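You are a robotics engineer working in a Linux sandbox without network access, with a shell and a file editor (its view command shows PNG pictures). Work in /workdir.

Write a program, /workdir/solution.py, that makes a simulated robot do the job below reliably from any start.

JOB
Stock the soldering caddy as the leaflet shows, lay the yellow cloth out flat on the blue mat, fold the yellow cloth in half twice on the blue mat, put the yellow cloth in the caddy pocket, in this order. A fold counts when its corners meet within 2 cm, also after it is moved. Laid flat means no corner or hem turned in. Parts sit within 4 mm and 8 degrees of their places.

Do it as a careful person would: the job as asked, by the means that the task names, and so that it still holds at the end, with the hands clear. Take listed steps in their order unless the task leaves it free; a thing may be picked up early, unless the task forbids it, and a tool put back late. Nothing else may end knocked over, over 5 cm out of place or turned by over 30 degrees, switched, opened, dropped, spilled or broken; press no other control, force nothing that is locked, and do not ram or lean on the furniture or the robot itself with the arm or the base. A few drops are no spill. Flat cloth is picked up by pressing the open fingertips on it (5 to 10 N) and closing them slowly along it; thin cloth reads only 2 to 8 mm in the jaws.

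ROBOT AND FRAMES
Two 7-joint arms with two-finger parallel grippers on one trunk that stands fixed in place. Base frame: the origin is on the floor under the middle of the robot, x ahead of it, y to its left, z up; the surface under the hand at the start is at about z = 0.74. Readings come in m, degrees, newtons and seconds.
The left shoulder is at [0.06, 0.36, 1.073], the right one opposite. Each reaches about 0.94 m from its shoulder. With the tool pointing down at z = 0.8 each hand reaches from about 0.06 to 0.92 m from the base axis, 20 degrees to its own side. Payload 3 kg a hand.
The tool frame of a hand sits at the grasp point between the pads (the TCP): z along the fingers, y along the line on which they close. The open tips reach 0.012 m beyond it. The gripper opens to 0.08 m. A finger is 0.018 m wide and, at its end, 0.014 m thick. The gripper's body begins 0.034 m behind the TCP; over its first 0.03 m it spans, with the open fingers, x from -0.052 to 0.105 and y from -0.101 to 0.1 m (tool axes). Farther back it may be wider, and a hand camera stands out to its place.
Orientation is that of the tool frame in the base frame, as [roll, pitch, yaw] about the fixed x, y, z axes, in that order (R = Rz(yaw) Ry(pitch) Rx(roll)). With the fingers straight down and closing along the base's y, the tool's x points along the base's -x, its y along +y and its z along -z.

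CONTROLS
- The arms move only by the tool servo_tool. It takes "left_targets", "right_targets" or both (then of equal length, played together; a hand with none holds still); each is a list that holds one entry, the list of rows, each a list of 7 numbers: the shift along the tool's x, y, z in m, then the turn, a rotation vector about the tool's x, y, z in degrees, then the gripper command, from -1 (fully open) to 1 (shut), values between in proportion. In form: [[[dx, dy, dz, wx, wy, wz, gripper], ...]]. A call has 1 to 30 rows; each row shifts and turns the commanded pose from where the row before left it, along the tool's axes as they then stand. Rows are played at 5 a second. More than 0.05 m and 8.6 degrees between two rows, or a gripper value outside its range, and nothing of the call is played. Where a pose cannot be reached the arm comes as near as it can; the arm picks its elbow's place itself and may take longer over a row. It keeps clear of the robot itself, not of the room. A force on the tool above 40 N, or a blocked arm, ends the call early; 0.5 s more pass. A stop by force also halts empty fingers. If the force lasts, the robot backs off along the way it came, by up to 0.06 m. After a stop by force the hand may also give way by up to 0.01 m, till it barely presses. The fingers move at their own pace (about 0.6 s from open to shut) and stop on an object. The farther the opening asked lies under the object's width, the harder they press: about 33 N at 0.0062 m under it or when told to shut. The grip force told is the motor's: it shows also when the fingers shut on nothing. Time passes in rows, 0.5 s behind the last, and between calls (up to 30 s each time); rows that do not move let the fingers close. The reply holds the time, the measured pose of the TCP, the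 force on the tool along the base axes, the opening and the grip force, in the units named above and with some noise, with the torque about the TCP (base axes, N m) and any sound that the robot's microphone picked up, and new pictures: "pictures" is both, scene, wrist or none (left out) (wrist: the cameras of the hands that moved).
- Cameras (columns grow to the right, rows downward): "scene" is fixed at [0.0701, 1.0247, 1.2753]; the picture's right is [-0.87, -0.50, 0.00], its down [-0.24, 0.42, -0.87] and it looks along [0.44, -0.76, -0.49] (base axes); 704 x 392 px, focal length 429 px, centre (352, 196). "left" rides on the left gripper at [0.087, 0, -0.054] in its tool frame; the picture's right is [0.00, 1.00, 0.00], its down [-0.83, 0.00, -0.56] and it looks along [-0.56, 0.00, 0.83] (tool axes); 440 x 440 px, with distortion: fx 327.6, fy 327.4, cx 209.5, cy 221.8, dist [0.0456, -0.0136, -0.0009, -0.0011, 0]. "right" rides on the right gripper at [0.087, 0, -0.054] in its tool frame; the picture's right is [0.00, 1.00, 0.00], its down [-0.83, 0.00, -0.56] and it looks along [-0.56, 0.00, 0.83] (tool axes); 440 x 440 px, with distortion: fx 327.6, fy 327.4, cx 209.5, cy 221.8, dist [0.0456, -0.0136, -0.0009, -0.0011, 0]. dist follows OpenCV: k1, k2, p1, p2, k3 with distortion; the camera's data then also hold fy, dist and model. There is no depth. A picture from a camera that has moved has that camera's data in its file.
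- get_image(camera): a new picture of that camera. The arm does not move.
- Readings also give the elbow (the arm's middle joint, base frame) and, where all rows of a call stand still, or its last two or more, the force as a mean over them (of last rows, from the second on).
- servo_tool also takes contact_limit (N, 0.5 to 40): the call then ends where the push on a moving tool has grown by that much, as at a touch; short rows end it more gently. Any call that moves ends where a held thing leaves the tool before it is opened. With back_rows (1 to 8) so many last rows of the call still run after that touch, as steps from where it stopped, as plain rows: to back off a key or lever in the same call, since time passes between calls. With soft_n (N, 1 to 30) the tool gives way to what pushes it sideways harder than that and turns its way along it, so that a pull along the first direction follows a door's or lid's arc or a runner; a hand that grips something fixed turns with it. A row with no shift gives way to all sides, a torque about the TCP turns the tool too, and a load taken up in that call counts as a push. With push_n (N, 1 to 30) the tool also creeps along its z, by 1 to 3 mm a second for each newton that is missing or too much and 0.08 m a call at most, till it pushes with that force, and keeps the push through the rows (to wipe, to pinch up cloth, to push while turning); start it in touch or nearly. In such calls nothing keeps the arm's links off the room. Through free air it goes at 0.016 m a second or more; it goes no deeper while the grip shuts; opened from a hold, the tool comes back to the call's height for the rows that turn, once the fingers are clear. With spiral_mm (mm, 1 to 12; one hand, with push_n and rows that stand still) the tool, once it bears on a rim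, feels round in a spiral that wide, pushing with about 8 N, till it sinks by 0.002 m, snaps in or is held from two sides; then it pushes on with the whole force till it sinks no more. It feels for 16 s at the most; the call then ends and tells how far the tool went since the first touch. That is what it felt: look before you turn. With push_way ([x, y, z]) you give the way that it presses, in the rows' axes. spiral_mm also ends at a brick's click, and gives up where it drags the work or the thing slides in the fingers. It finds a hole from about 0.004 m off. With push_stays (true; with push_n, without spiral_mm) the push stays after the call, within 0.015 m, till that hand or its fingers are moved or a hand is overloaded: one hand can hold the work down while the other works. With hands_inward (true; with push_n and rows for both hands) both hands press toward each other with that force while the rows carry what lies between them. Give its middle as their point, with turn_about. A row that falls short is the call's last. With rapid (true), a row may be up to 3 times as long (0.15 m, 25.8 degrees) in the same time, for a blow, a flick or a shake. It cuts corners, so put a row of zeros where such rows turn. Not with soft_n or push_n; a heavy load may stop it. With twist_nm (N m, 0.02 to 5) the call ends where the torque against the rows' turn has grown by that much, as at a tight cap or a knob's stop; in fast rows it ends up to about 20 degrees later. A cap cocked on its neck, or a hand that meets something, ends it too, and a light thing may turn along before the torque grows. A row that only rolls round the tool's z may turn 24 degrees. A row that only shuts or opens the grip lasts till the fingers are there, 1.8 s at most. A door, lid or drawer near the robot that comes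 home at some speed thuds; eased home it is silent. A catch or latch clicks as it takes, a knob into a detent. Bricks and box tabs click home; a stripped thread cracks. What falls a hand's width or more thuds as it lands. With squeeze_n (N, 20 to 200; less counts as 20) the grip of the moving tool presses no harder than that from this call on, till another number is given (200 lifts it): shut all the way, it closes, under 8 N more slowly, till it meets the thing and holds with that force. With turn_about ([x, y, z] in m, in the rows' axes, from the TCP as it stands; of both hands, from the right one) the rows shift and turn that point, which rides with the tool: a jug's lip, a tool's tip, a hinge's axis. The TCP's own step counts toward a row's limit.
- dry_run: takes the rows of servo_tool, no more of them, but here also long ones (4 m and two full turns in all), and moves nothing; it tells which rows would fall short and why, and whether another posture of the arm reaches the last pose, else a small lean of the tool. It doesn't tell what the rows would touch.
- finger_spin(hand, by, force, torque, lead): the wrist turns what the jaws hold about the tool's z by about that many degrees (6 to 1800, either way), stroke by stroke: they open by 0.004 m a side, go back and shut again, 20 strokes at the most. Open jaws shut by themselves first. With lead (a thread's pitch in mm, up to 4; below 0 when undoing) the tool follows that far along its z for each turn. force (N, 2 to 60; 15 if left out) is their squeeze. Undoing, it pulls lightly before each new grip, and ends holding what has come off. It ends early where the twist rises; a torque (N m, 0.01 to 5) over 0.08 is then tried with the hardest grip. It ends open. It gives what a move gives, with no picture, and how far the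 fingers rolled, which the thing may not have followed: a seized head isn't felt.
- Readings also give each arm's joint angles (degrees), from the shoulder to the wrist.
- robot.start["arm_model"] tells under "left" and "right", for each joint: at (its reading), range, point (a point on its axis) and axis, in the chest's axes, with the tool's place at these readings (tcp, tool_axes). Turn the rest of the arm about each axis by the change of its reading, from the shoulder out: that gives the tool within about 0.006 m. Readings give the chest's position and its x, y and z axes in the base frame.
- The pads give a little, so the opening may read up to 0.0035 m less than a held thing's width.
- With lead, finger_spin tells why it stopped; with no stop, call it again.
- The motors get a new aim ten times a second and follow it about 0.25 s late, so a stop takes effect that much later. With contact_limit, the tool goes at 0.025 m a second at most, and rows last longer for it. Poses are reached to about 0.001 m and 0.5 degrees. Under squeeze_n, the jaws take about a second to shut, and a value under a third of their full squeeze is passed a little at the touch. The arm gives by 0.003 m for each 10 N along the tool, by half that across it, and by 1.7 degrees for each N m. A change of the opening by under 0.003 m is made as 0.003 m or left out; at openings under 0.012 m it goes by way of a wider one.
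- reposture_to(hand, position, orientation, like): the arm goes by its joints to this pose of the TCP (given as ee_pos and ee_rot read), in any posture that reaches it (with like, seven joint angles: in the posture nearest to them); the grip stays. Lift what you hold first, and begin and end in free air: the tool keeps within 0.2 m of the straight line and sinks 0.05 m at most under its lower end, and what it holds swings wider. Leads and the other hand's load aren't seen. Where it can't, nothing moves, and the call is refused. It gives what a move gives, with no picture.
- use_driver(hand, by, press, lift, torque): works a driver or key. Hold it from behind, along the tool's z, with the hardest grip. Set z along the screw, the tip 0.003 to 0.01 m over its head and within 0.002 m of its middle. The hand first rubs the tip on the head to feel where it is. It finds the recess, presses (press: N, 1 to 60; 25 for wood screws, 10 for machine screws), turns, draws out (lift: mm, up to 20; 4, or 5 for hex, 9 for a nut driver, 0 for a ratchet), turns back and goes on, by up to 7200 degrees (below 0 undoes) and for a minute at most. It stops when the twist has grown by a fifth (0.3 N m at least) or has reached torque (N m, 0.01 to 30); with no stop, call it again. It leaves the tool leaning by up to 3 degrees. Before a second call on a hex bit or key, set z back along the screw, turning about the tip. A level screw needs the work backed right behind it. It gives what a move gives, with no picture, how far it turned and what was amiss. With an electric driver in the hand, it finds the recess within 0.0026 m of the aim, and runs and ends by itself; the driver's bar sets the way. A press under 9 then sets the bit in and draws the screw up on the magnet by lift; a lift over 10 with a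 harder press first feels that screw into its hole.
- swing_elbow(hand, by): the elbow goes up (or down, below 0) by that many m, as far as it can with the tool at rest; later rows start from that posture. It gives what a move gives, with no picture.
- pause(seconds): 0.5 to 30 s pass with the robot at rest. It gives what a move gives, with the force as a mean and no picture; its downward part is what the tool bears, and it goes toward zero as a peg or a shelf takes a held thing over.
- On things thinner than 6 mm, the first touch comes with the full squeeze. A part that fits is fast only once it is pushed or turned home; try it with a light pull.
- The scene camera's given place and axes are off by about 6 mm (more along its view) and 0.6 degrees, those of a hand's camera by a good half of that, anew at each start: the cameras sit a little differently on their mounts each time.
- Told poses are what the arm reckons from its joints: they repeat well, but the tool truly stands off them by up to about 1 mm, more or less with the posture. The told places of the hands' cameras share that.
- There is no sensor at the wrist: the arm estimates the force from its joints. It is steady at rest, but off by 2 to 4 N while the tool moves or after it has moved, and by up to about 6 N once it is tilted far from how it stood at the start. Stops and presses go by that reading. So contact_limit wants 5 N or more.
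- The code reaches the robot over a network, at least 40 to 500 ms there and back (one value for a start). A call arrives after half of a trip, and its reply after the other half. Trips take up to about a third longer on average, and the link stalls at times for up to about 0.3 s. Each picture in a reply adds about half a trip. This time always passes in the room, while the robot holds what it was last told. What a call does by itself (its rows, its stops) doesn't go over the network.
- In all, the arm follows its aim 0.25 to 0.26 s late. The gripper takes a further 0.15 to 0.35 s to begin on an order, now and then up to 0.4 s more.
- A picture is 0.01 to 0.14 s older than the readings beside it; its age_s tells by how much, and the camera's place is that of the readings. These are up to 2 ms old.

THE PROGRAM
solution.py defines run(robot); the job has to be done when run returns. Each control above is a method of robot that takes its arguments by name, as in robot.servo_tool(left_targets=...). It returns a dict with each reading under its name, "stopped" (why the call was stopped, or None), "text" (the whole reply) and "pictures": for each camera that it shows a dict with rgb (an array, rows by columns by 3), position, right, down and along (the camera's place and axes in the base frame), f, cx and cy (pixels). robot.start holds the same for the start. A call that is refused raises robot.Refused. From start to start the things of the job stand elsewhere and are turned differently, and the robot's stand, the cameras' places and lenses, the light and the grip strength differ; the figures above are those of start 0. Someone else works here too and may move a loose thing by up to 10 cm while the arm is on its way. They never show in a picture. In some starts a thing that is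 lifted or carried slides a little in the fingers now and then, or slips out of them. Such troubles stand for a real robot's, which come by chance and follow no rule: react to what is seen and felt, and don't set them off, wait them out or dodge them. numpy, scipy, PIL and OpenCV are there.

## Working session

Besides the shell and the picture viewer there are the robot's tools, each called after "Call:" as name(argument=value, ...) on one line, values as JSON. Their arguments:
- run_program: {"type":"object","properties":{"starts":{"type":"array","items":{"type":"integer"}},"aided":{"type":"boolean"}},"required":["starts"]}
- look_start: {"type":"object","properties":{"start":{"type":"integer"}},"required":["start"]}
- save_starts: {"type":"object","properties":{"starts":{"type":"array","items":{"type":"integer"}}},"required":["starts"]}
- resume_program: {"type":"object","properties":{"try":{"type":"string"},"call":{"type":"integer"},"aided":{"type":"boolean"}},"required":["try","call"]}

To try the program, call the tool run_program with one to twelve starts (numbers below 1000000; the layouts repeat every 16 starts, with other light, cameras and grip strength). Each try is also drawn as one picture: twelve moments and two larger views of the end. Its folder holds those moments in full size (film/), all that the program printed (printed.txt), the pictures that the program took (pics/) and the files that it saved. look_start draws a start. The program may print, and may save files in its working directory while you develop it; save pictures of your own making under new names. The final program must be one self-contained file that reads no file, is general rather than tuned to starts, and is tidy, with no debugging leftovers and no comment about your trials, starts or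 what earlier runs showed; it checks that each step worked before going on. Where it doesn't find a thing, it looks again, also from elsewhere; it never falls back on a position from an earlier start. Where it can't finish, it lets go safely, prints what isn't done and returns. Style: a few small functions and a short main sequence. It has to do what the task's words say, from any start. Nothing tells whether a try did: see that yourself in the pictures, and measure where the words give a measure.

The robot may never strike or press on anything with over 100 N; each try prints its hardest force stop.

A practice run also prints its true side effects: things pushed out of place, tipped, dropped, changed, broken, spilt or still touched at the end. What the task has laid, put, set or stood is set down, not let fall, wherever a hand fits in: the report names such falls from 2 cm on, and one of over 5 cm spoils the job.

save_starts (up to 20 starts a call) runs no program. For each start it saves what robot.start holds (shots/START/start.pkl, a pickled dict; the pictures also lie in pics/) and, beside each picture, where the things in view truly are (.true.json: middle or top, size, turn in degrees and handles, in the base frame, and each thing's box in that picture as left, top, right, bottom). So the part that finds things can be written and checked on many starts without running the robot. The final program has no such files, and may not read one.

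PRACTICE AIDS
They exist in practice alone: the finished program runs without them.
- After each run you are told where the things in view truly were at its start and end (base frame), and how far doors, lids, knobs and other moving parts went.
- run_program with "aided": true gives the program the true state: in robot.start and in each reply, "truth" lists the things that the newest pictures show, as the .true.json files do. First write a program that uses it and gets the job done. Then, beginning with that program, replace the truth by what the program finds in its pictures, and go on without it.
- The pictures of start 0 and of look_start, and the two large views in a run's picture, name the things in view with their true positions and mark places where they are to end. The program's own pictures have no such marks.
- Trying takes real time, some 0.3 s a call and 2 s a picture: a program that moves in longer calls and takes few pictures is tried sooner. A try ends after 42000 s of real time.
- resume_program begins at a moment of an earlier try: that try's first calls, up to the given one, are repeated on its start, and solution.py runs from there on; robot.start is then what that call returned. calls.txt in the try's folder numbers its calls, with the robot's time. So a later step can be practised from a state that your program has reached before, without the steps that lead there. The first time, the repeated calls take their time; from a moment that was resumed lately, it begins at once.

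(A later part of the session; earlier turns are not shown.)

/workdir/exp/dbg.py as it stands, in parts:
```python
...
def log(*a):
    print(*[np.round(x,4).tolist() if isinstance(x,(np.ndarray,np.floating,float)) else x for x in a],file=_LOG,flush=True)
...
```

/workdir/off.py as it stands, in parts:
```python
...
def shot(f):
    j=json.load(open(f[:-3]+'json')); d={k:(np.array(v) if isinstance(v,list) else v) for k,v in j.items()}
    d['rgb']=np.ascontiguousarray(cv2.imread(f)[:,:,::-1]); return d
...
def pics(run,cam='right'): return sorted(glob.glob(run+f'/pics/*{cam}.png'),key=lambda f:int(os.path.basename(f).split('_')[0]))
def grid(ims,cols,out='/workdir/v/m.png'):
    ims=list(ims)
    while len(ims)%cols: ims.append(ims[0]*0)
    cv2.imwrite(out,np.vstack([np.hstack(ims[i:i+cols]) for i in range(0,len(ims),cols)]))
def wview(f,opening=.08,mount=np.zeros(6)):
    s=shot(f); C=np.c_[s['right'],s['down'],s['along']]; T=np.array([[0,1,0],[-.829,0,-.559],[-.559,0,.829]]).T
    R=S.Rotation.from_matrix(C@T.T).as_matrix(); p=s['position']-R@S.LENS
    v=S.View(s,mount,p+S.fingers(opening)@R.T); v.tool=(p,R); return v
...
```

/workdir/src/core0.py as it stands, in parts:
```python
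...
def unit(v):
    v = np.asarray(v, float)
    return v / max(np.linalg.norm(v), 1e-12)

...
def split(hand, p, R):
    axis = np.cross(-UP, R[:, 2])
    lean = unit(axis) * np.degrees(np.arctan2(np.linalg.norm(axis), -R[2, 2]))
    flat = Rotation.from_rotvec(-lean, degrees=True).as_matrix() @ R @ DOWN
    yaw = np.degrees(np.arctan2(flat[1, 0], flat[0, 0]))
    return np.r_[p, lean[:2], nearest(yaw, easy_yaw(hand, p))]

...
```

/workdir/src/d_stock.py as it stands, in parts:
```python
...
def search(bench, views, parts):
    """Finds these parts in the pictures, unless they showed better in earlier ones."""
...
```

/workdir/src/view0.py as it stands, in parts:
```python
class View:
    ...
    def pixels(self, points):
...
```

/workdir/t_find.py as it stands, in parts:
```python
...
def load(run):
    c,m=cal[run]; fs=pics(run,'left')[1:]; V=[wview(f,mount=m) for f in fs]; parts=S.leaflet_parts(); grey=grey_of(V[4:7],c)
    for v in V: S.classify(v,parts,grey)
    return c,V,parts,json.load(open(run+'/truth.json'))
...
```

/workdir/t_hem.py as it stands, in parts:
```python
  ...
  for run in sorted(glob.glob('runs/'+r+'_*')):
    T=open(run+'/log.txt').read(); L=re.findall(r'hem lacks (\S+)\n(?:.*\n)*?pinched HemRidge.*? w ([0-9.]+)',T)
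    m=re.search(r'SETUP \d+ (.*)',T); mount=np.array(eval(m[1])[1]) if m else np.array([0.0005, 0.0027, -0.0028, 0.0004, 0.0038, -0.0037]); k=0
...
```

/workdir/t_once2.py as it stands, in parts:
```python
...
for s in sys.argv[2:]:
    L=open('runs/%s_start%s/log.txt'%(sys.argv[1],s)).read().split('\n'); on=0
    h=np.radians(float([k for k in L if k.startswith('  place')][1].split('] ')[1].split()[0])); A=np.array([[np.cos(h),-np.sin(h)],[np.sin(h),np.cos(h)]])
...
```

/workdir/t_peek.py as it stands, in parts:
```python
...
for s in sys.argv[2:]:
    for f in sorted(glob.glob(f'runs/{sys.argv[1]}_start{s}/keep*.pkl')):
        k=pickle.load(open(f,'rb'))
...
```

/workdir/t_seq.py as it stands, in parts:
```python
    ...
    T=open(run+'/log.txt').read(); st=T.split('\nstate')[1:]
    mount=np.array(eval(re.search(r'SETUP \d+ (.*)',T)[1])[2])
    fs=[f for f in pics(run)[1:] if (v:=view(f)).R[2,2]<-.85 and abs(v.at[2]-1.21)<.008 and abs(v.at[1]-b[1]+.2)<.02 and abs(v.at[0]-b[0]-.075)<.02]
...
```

View /workdir/v/m.png

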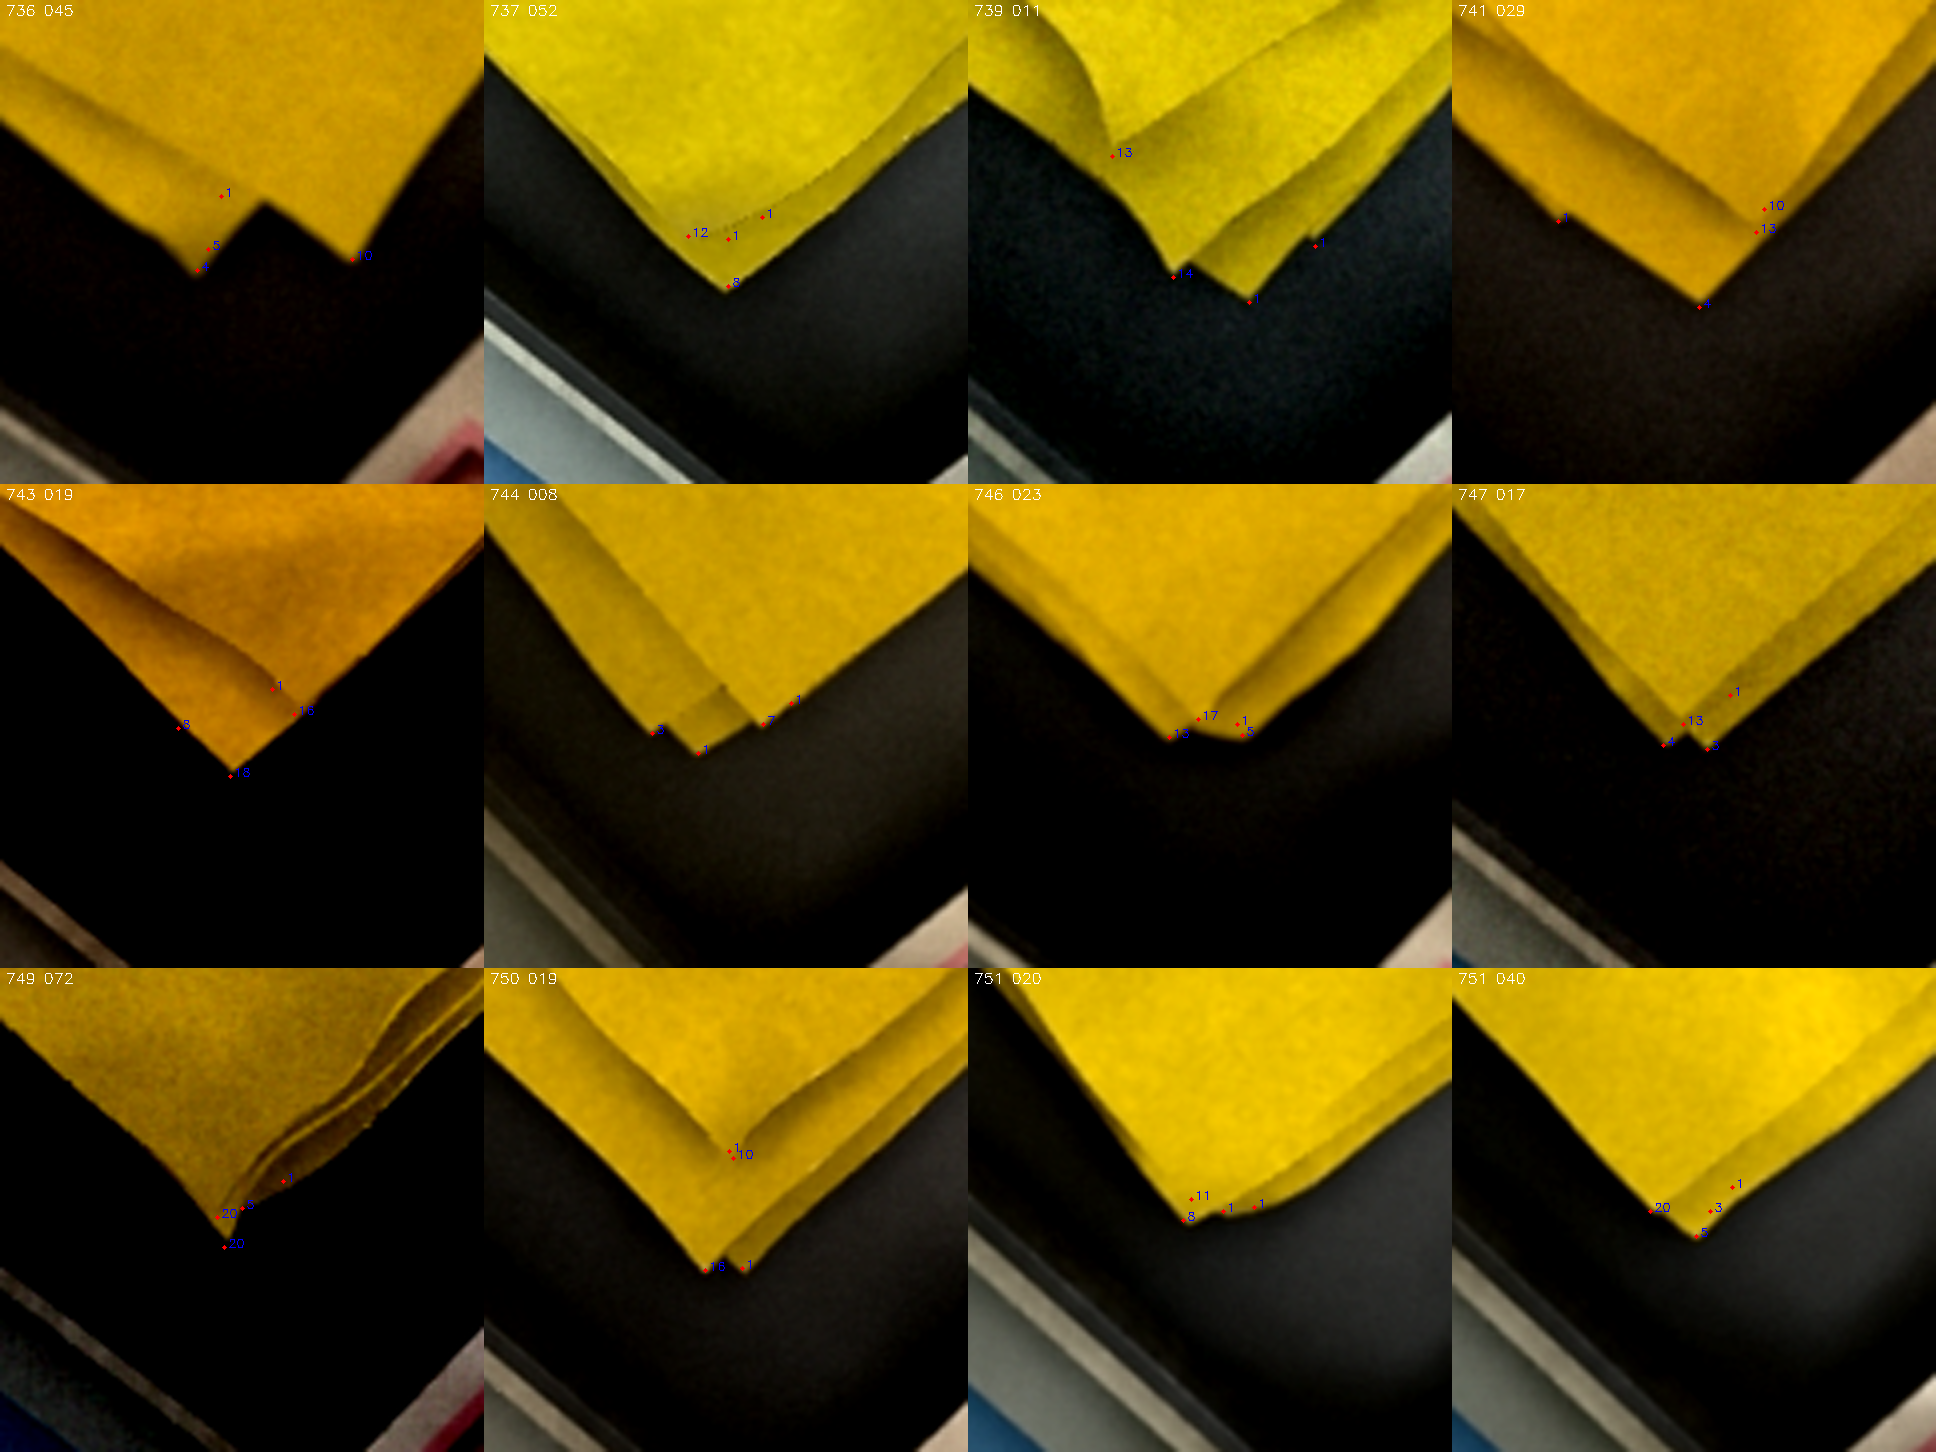

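```bash
cd /workdir && ls runs/048_start741/pics/*.png | wc -l; ls runs/048_start741/pics/*.png | xargs -n1 basename | sort -n | tr '\n' ' ' | cut -c1-3500; echo; awk '{print $4}' runs/048_start741/calls.txt | sort | uniq -c; grep -n get_image runs/048_start741/calls.txt | head -8
```

```text
167
000_left.png 000_right.png 000_scene.png 006_left.png 008_left.png 011_left.png 013_left.png 017_left.png 020_left.png 024_left.png 031_right.png 033_right.png 036_right.png 041_left.png 046_left.png 056_left.png 067_left.png 074_left.png 077_left.png 080_left.png 082_left.png 085_left.png 089_left.png 098_left.png 106_left.png 115_left.png 124_left.png 132_left.png 140_left.png 147_left.png 155_left.png 163_left.png 172_left.png 180_left.png 184_left.png 186_left.png 188_left.png 192_left.png 200_left.png 207_left.png 215_left.png 222_left.png 225_left.png 232_left.png 240_left.png 248_left.png 255_left.png 263_left.png 270_left.png 272_left.png 275_left.png 281_right.png 285_right.png 298_right.png 315_right.png 333_right.png 349_right.png 354_right.png 357_left.png 360_right.png 371_right.png 374_left.png 377_right.png 384_left.png 384_right.png 387_left.png 387_right.png 388_left.png 388_right.png 392_right.png 399_left.png 401_left.png 403_left.png 412_right.png 419_left.png 421_left.png 423_left.png 433_right.png 449_right.png 462_right.png 475_right.png 492_right.png 508_right.png 526_right.png 530_right.png 534_left.png 538_right.png 549_right.png 553_left.png 557_right.png 567_right.png 571_left.png 577_right.png 592_right.png 596_right.png 599_left.png 603_right.png 614_right.png 618_left.png 621_right.png 631_right.png 635_left.png 639_right.png 645_left.png 645_right.png 648_left.png 648_right.png 649_left.png 649_right.png 653_right.png 659_left.png 665_left.png 665_right.png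 668_left.png 668_right.png 669_left.png 669_right.png 673_right.png 677_right.png 689_right.png 706_right.png 710_right.png 723_right.png 728_left.png 731_right.png 741_right.png 744_left.png 747_right.png 764_right.png 768_right.png 776_right.png 779_left.png 782_right.png 792_right.png 798_left.png 801_right.png 811_right.png 815_left.png 819_right.png 826_left.png 826_right.png 829_left.png 829_right.png 830_left.png 830_right.png 835_right.png 841_left.png 843_left.png 845_left.png 850_left.png 850_right.png 853_left.png 853_right.png 854_left.png 854_right.png 858_right.png 860_right.png 870_right.png 872_right.png 879_left.png 879_right.png 880_left.png 880_right.png 881_left.png 881_right.png 887_right.png 889_right.png 

     13 dry_run
    128 get_image
     25 reposture_to
    657 servo_tool
5:5 7.7 s get_image
7:7 10.8 s get_image
9:9 15.3 s get_image
11:11 19.8 s get_image
14:14 22.6 s get_image
16:16 27.0 s get_image
19:19 33.5 s get_image
24:24 53.0 s get_image
```

```bash
cd /workdir && cat > t_hs.py <<'E'
# t_hs.py RUN starts: the hem_shown pictures with the logged lack
from off import *
import re
ims=[]
for s in sys.argv[2:]:
    d=f'runs/{sys.argv[1]}_start{s}'; T=open(d+'/log.txt').read(); lacks=[float(x) for x in re.findall(r'hem lacks (\S+)',T)]
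    F=[f for f in pics(d,'left') if not os.path.exists(f.replace('left','right')) and json.load(open(f[:-3]+'json'))['position'][2]<.825 and json.load(open(f[:-3]+'json'))['position'][1]<.1]
    print(s,len(F),len(lacks))
    for f,l in zip(F,lacks):
        im=cv2.imread(f)[::-1,::-1][40:330,20:420].copy(); cv2.putText(im,'%s %s %d'%(s,os.path.basename(f)[:4],l*1000),(3,15),0,.5,(0,0,255),1); ims.append(im)
grid(ims[:25],5)
E
python3 t_hs.py 048 741 751 744
```

```text
741 10 10
751 9 9
744 1 1
```

View /workdir/v/m.png

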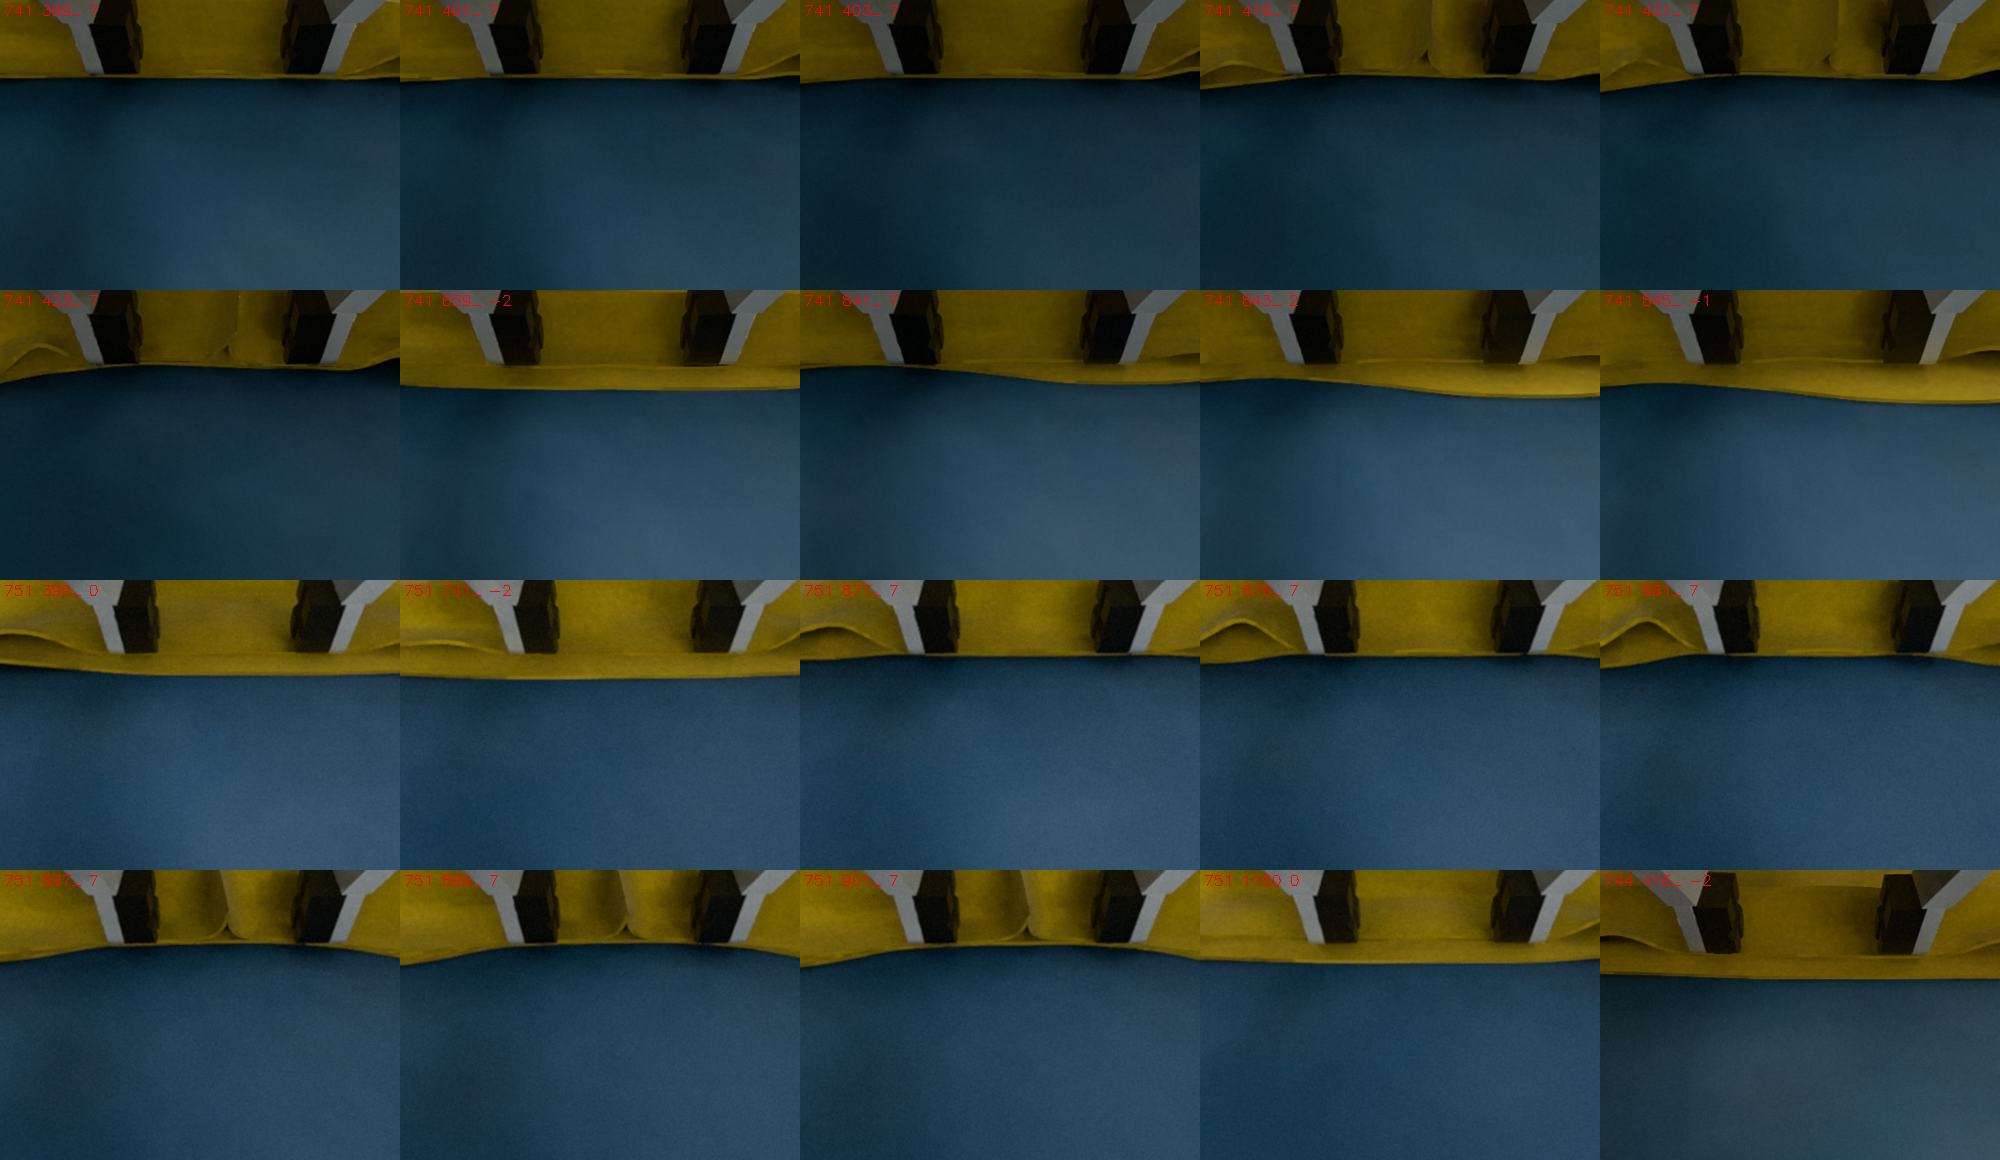

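```bash
cd /workdir && cat > t_hs2.py <<'E'
from off import *
import re
ims=[]
for a in sys.argv[2:]:
    s,ns=a.split(':'); d=f'runs/{sys.argv[1]}_start{s}'; T=open(d+'/log.txt').read(); lacks=[float(x) for x in re.findall(r'hem lacks (\S+)',T)]
    mount=np.array(eval(re.search(r'SETUP \d+ (.*)',T)[1])[1])
    F=[f for f in pics(d,'left') if not os.path.exists(f.replace('left','right')) and json.load(open(f[:-3]+'json'))['position'][2]<.825 and json.load(open(f[:-3]+'json'))['position'][1]<.1]
    print(s,[(i,os.path.basename(f)[:4],round(l*1000)) for i,(f,l) in enumerate(zip(F,lacks))])
    for i in map(int,ns.split(',')):
        v=wview(F[i],.044,mount); p,R=v.tool; k=4
        im=cv2.resize(np.uint8(np.clip(v.shot['rgb'][:,:,::-1]*2.,0,255)),None,fx=k,fy=k,interpolation=cv2.INTER_CUBIC)
        for x in (0,.003,.006,.009,.012):
            for z,c in ((.7435,(255,0,0)),):
                q=p+R@[0,0,.012]; out=S.unit(np.r_[R[:2,0],0]); P=np.array([np.r_[q[:2],z]+out*x+R[:,1]*y for y in (-.004,.004)])
                cv2.polylines(im,[np.int32((v.pixels(P)+.5)*k)],False,c,1)
        im=im[::-1,::-1][70*k:160*k,60*k:380*k].copy(); cv2.putText(im,'%s %d lack %d tipz %.1f'%(s,i,lacks[i]*1000,((p+R@[.009,0,.012])[2]-.74)*1000),(3,25),0,.8,(0,0,255),2); ims.append(im)
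grid(ims,2); im=cv2.imread('v/m.png'); cv2.imwrite('v/m.png',cv2.resize(im,None,fx=.75,fy=.75,interpolation=cv2.INTER_AREA))
E
python3 t_hs2.py 048 741:0,6 737:0,1,3,5 749:1,6 747:0,1
```

```text
741 [(0, '399_', 7), (1, '401_', 7), (2, '403_', 7), (3, '419_', 7), (4, '421_', 7), (5, '423_', 7), (6, '659_', -2), (7, '841_', 7), (8, '843_', 2), (9, '845_', -1)]
737 [(0, '429_', 6), (1, '431_', 0), (2, '586_', 2), (3, '588_', 0), (4, '603_', 0), (5, '812_', 0), (6, '832_', 4), (7, '834_', -2), (8, '1732', 4), (9, '1734', 0)]
749 [(0, '718_', 4), (1, '720_', 0), (2, '736_', 5), (3, '738_', 4), (4, '740_', 4), (5, '742_', 4), (6, '943_', 7), (7, '946_', 7), (8, '948_', 7), (9, '1406', 6), (10, '1408', 6), (11, '1410', 4), (12, '1412', 0), (13, '2177', -4), (14, '2314', -4)]
747 [(0, '481_', 6), (1, '483_', -1), (2, '727_', -2)]
```

View /workdir/v/m.png

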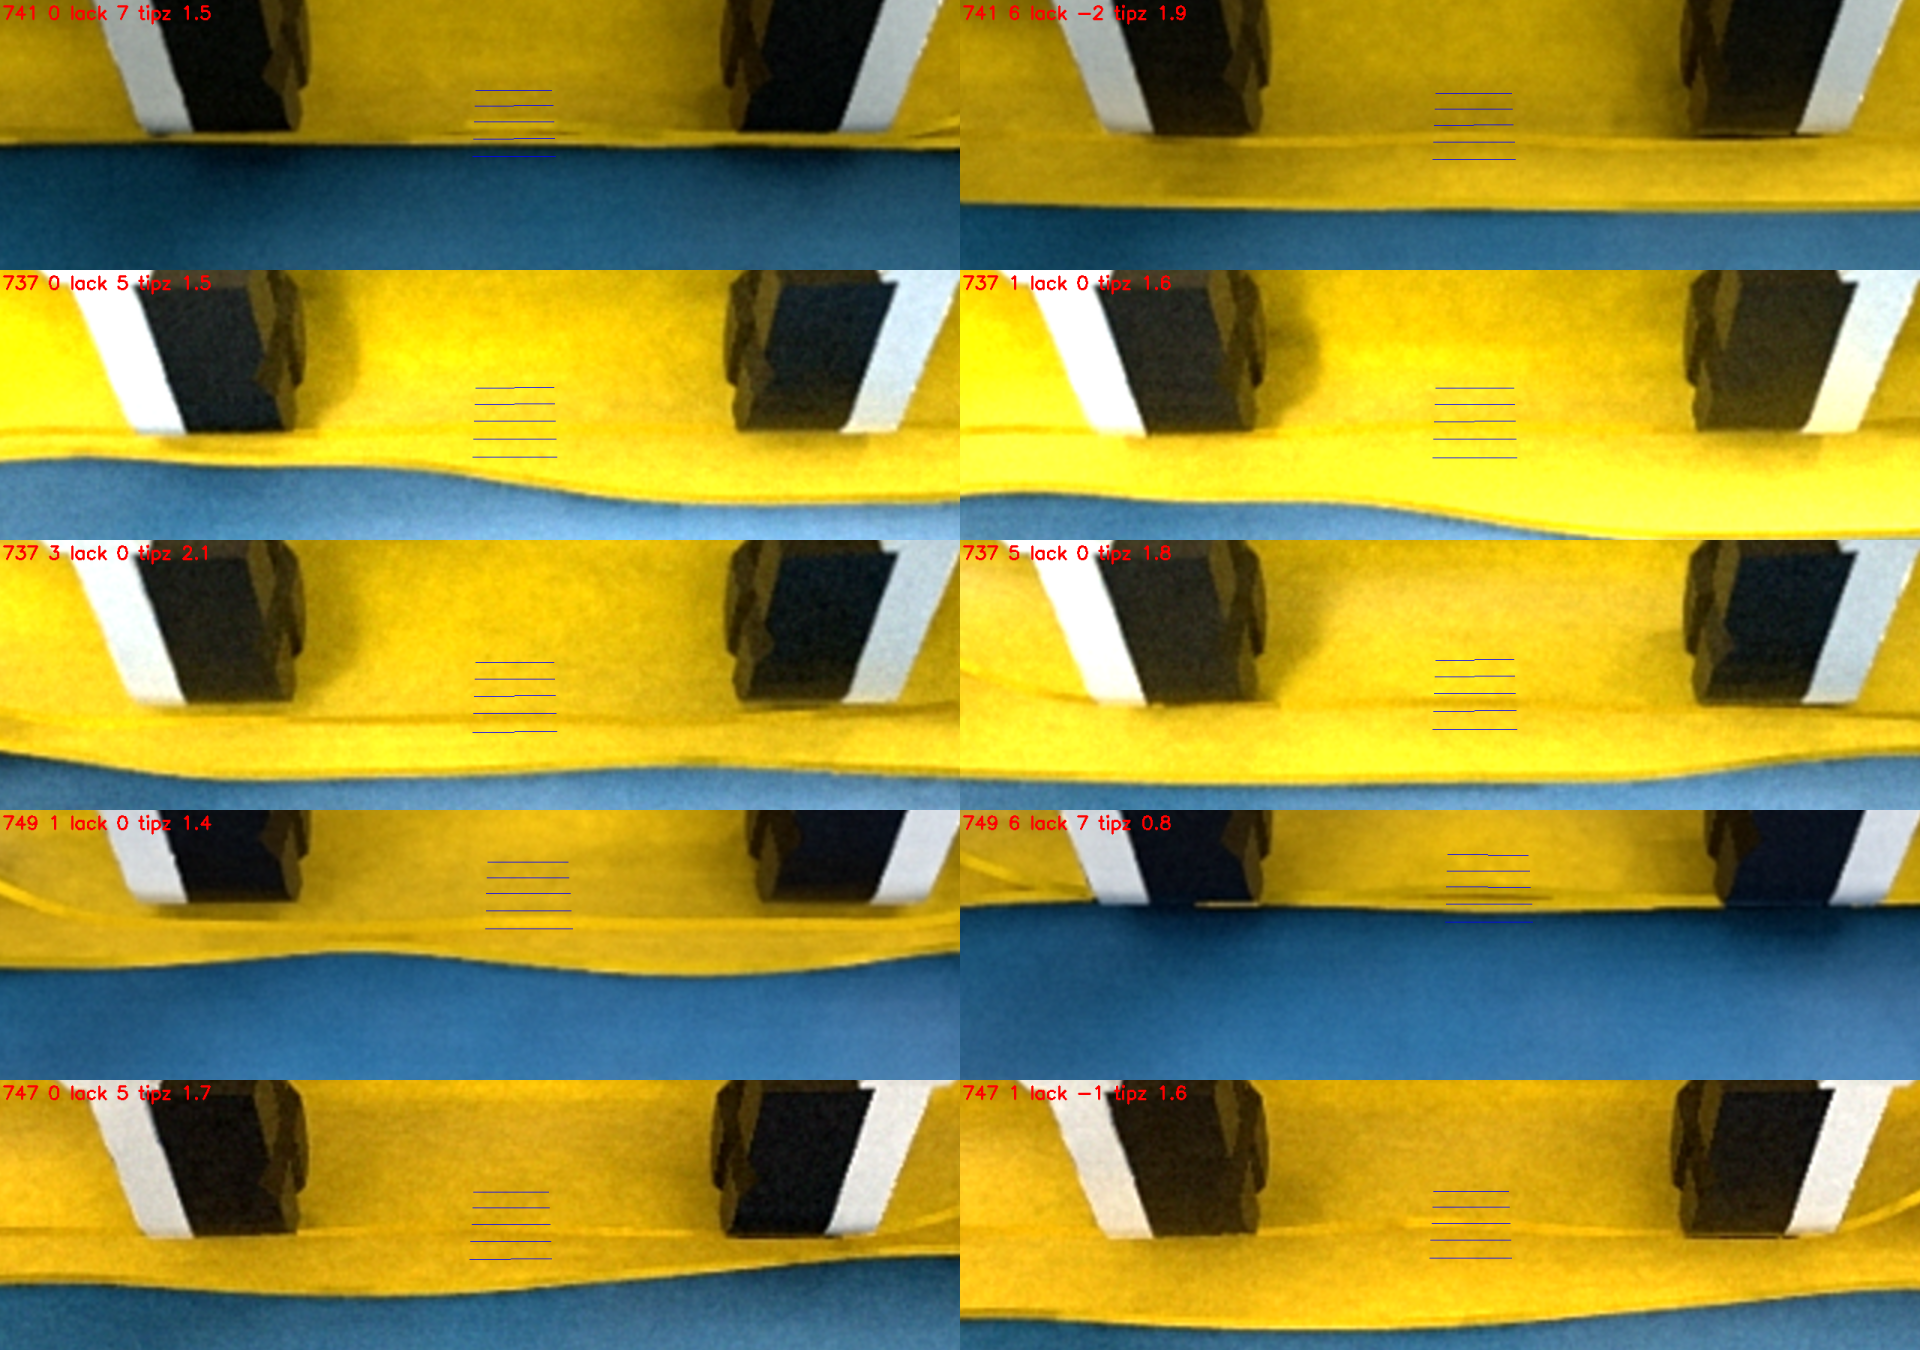

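```bash
cd /workdir
cat > t_pairs.py <<'E'
# t_pairs.py RUN start:from.. : the two-hand pictures (last n) of a try
from off import *
ims=[]; n=int(sys.argv[2]); cam=sys.argv[3]
for s in sys.argv[4:]:
    d=f'runs/{sys.argv[1]}_start{s}'; F=[f for f in pics(d,'left') if os.path.exists(f.replace('left','right'))][-n:]
    for f in F:
        im=cv2.imread(f.replace('left',cam))[::-1,::-1][0:260,50:390]; im=np.uint8(np.clip(im*(200/np.percentile(im,97)),0,255)); cv2.putText(im,'%s %s'%(s,os.path.basename(f)[:4]),(3,15),0,.5,(0,0,255),1); ims.append(im)
grid(ims,n)
E
python3 t_pairs.py 048 6 left 737 751 739 744 750
```

```text
(no output)
```

View /workdir/v/m.png

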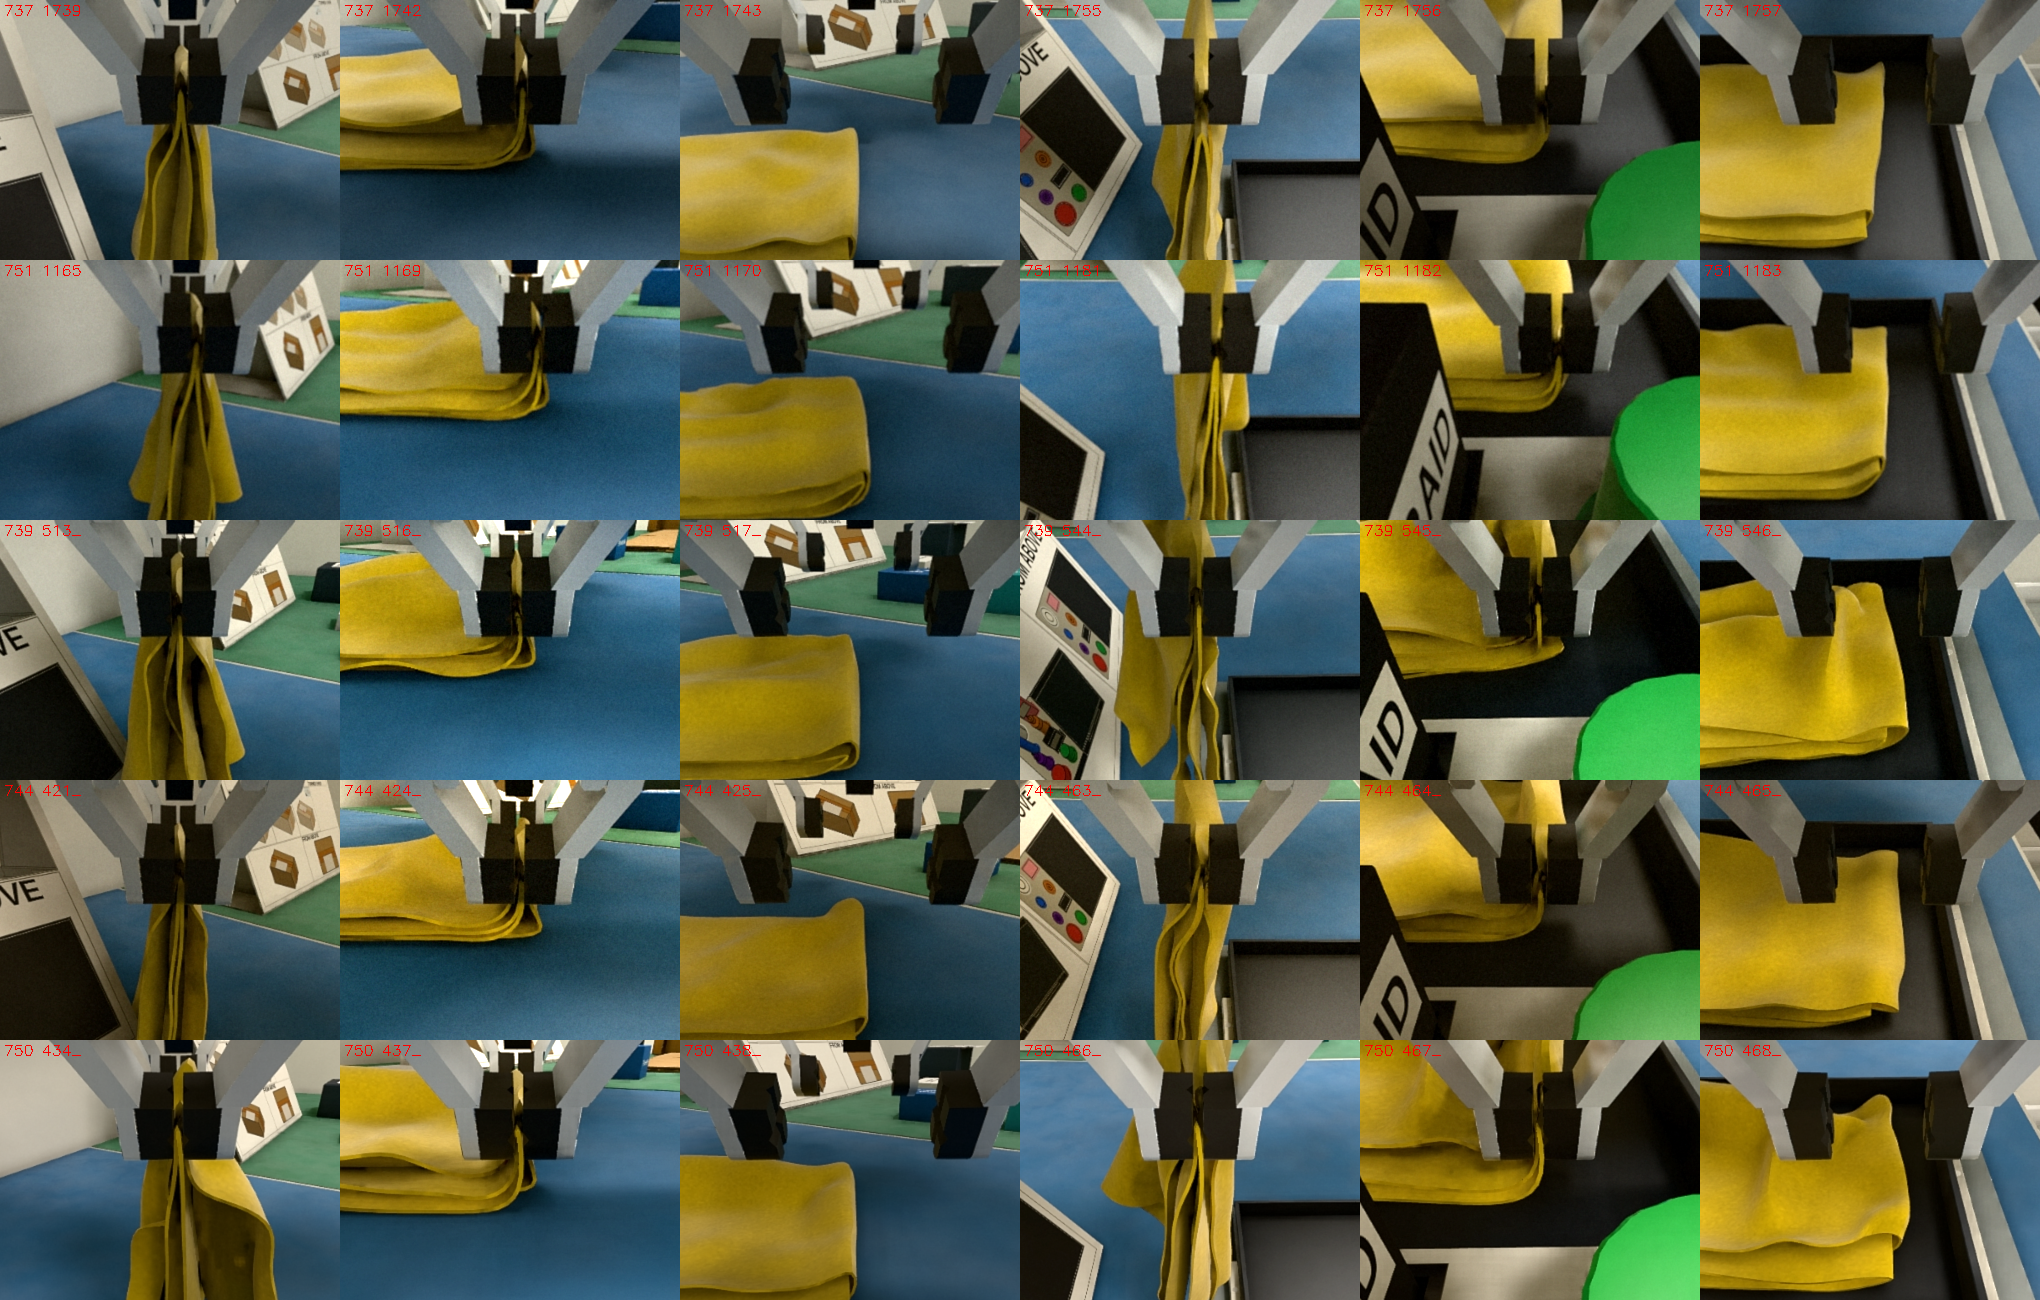

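```bash
cd /workdir
for s in 736 737 741 742 746 747 749 750 751; do echo == $s; grep -B1 -A1 "  STOP" runs/048_start$s/log.txt | grep -v "changed by as much" | awk '/STOP/&&!/left the tool/{print prev " || " $0} {prev=substr($0,1,70)}' | cut -c1-260; done
```

```text
== 736
  hem lacks 0.007 ||   STOP 1835.9 stopped in row 8 (left hand): the arm was blocked (hand on the other arm); the commanded pose is now the measured one
  hem lacks 0.007 ||   STOP 1837.8 stopped in row 7 (left hand): the arm was blocked (hand on the other arm); the commanded pose is now the measured one
== 737
  down 0.0190 t 270.3 real 265 | l [0.5121, 0.2734, 0.814] F [1.9, -0. ||   STOP 284.9 stopped in row 5 (left hand): it sank and bears again, or is held from two sides; the commanded pose is now the measured one
  hem lacks 0.0005 ||   STOP 1660.8 stopped in row 8 (left hand): the force on the tool passed its limit at 65 N (the readings are from after the stop); the commanded pose is now the mea
  plan 2.4557 right [[0.7369, -0.0857], [0.7464, -0.3412]] 0.1056 ||   STOP 2361.5 stopped in row 4 (left hand): the force on the tool passed its limit at 77 N (the readings are from after the stop); the commanded pose is now the mea
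  plan 1.4954 left [[0.4486, -0.0762], [0.4612, -0.3585]] 0.1427 ||   STOP 2459.7 stopped in row 13 (right hand): the force on the tool passed its limit at 50 N (the readings are from after the stop); the commanded pose is now the m
  plan 4.6961 left [[0.7327, -0.07], [0.7357, -0.3511]] 0.1567 ||   STOP 3620.2 stopped in row 5 (left hand): the force on the tool passed its limit at 67 N (the readings are from after the stop); the commanded pose is now the mea
  plan 3.68 left [[0.7325, -0.0699], [0.7357, -0.3511]] 0.1566 ||   STOP 3642.3 stopped in row 5 (left hand): the force on the tool passed its limit at 84 N (the readings are from after the stop); the commanded pose is now the mea
== 741
AIM off [5.6, -0.1] len [295.0, 291.0] z [3.0, 4.0, 11.0, 6.0] w 0.044 ||   STOP 1690.8 stopped in row 6 (right hand): the force on the tool passed its limit at 68 N (the readings are from after the stop); the commanded pose is now the me
== 742
  plan -0.1493 left [[0.6078, -0.2306], [0.3578, -0.2255]] 0.0562 ||   STOP 714.7 stopped in row 16 (right hand): the force on the tool passed its limit at 48 N (the readings are from after the stop); the commanded pose is now the m
  plan 1.5213 right [[0.6343, -0.2098], [0.4242, -0.383]] 0.0742 ||   STOP 1148.9 stopped in row 16 (right hand): the force on the tool passed its limit at 54 N (the readings are from after the stop); the commanded pose is now the m
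  plan 0.3028 left [[0.374, -0.2008], [0.4155, -0.462]] 0.1273 ||   STOP 1299.2 stopped in row 11 (right hand): the force on the tool passed its limit at 40 N (the readings are from after the stop); the commanded pose is now the m
  STOP 1299.2 stopped in row 11 (right hand): the force on the tool pa ||   STOP 1302.2 stopped in row 7 (right hand): the force on the tool passed its limit at 42 N (the readings are from after the stop); the commanded pose is now the me
  plan 1.502 left [[0.552, -0.1531], [0.6664, -0.2928]] 0.0582 ||   STOP 2475.5 stopped in row 2 (left hand): the arm was blocked (hand on the other arm); the commanded pose is now the measured one
  ENDED 2476.7 1 19 0.0154 ||   STOP 2478.2 stopped in row 2 (right hand): the arm was blocked; the commanded pose is now the measured one
  LAG 2478.2 8 ||   STOP 2480.9 stopped in row 2 (left hand): the arm was blocked (arm near the other arm); the commanded pose is now the measured one
tightened 0.156 to 0.148 t 2480.9 real 3613 | l [0.5408, -0.1872, 0.80 ||   STOP 2482.3 stopped in row 1 (left hand): the arm was blocked (arm near the other arm); the commanded pose is now the measured one
  STOP 2482.3 stopped in row 1 (left hand): the arm was blocked (arm n ||   STOP 2490.3 stopped in row 30 (left hand): the arm was blocked (arm near the other arm); the commanded pose is now the measured one
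  LAG 2501.8 2 ||   STOP 2503.0 stopped in row 2 (left hand): the arm was blocked (arm near the other arm); the commanded pose is now the measured one
== 746
pinched Pinch 1 stretch [0.3  0.02] t 507.5 real 543 | l [0.5161, -0.2 ||   STOP 508.6 stopped in row 2 (right hand): the arm was blocked (forearm on the other arm); the commanded pose is now the measured one
== 747
  STOP 1395.3 stopped in row 9 (left hand): the held thing left the to ||   STOP 1397.3 stopped in row 5 (right hand): the force on the tool passed its limit at 71 N (the readings are from after the stop); the commanded pose is now the me
  STOP 1397.3 stopped in row 5 (right hand): the force on the tool pas ||   STOP 1398.0 stopped in row 1 (right hand): the force on the tool passed its limit at 49 N (the readings are from after the stop); the commanded pose is now the me
  REGRIP right ||   STOP 1409.6 stopped in row 6 (right hand): the force on the tool passed its limit at 70 N (the readings are from after the stop); the commanded pose is now the me
== 749
  down 0.0136 t 510.0 real 499 | l [0.4606, 0.2368, 0.7996] F [-1.2, 1 ||   STOP 513.2 stopped in row 5 (left hand): it sank and bears again, or is held from two sides; the commanded pose is now the measured one
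  down 0.0163 t 538.7 real 526 | l [0.4595, 0.1757, 0.8033] F [-0.3, 0 ||   STOP 545.9 stopped in row 5 (left hand): it sank and bears again, or is held from two sides; the commanded pose is now the measured one
  plan 2.6527 left [[0.452, -0.1773], [0.4606, -0.4522]] 0.1406 ||   STOP 1095.6 stopped in row 11 (right hand): the force on the tool passed its limit at 42 N (the readings are from after the stop); the commanded pose is now the m
AIM off [-0.1, 1.1] len [293.0, 296.0] z [1.0, 3.0, 7.0, 5.0] w 0.044  ||   STOP 1337.0 stopped in row 6 (right hand): the force on the tool passed its limit at 67 N (the readings are from after the stop); the commanded pose is now the me
  STOP 1337.0 stopped in row 6 (right hand): the force on the tool pas ||   STOP 1339.3 stopped in row 6 (right hand): the force on the tool passed its limit at 49 N (the readings are from after the stop); the commanded pose is now the me
  STOP 1339.3 stopped in row 6 (right hand): the force on the tool pas ||   STOP 1341.0 stopped in row 6 (right hand): the force on the tool passed its limit at 48 N (the readings are from after the stop); the commanded pose is now the me
  REGRIP right ||   STOP 1353.8 stopped in row 7 (right hand): the force on the tool passed its limit at 54 N (the readings are from after the stop); the commanded pose is now the me
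  plan 3.5787 left [[0.6966, -0.1232], [0.7179, -0.3776]] 0.1223 ||   STOP 2374.1 stopped in row 3 (right hand): the force on the tool passed its limit at 49 N (the readings are from after the stop); the commanded pose is now the me
  SHORT 4726.9 {'left': [-0.001, 0.003, -0.002, 0.4, 0.02, -0.045]} ||   STOP 4732.8 stopped in row 7 (right hand): the force on the tool passed its limit at 66 N (the readings are from after the stop); the commanded pose is now the me
== 750
  plan 1.8352 left [[0.4042, -0.2395], [0.441, -0.4989]] 0.1135 ||   STOP 409.9 stopped in row 10 (right hand): the force on the tool passed its limit at 52 N (the readings are from after the stop); the commanded pose is now the m
  STOP 409.9 stopped in row 10 (right hand): the force on the tool pas ||   STOP 412.5 stopped in row 8 (right hand): the force on the tool passed its limit at 40 N (the readings are from after the stop); the commanded pose is now the me
== 751
  down 0.0176 t 405.7 real 414 | l [0.3616, 0.235, 0.8036] F [-0.9, -0 ||   STOP 414.3 stopped in row 5 (left hand): it sank and bears again, or is held from two sides; the commanded pose is now the measured one
  hem lacks 0.007 ||   STOP 1911.4 stopped in row 4 (left hand): the arm was blocked (hand on the other arm); the commanded pose is now the measured one
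```

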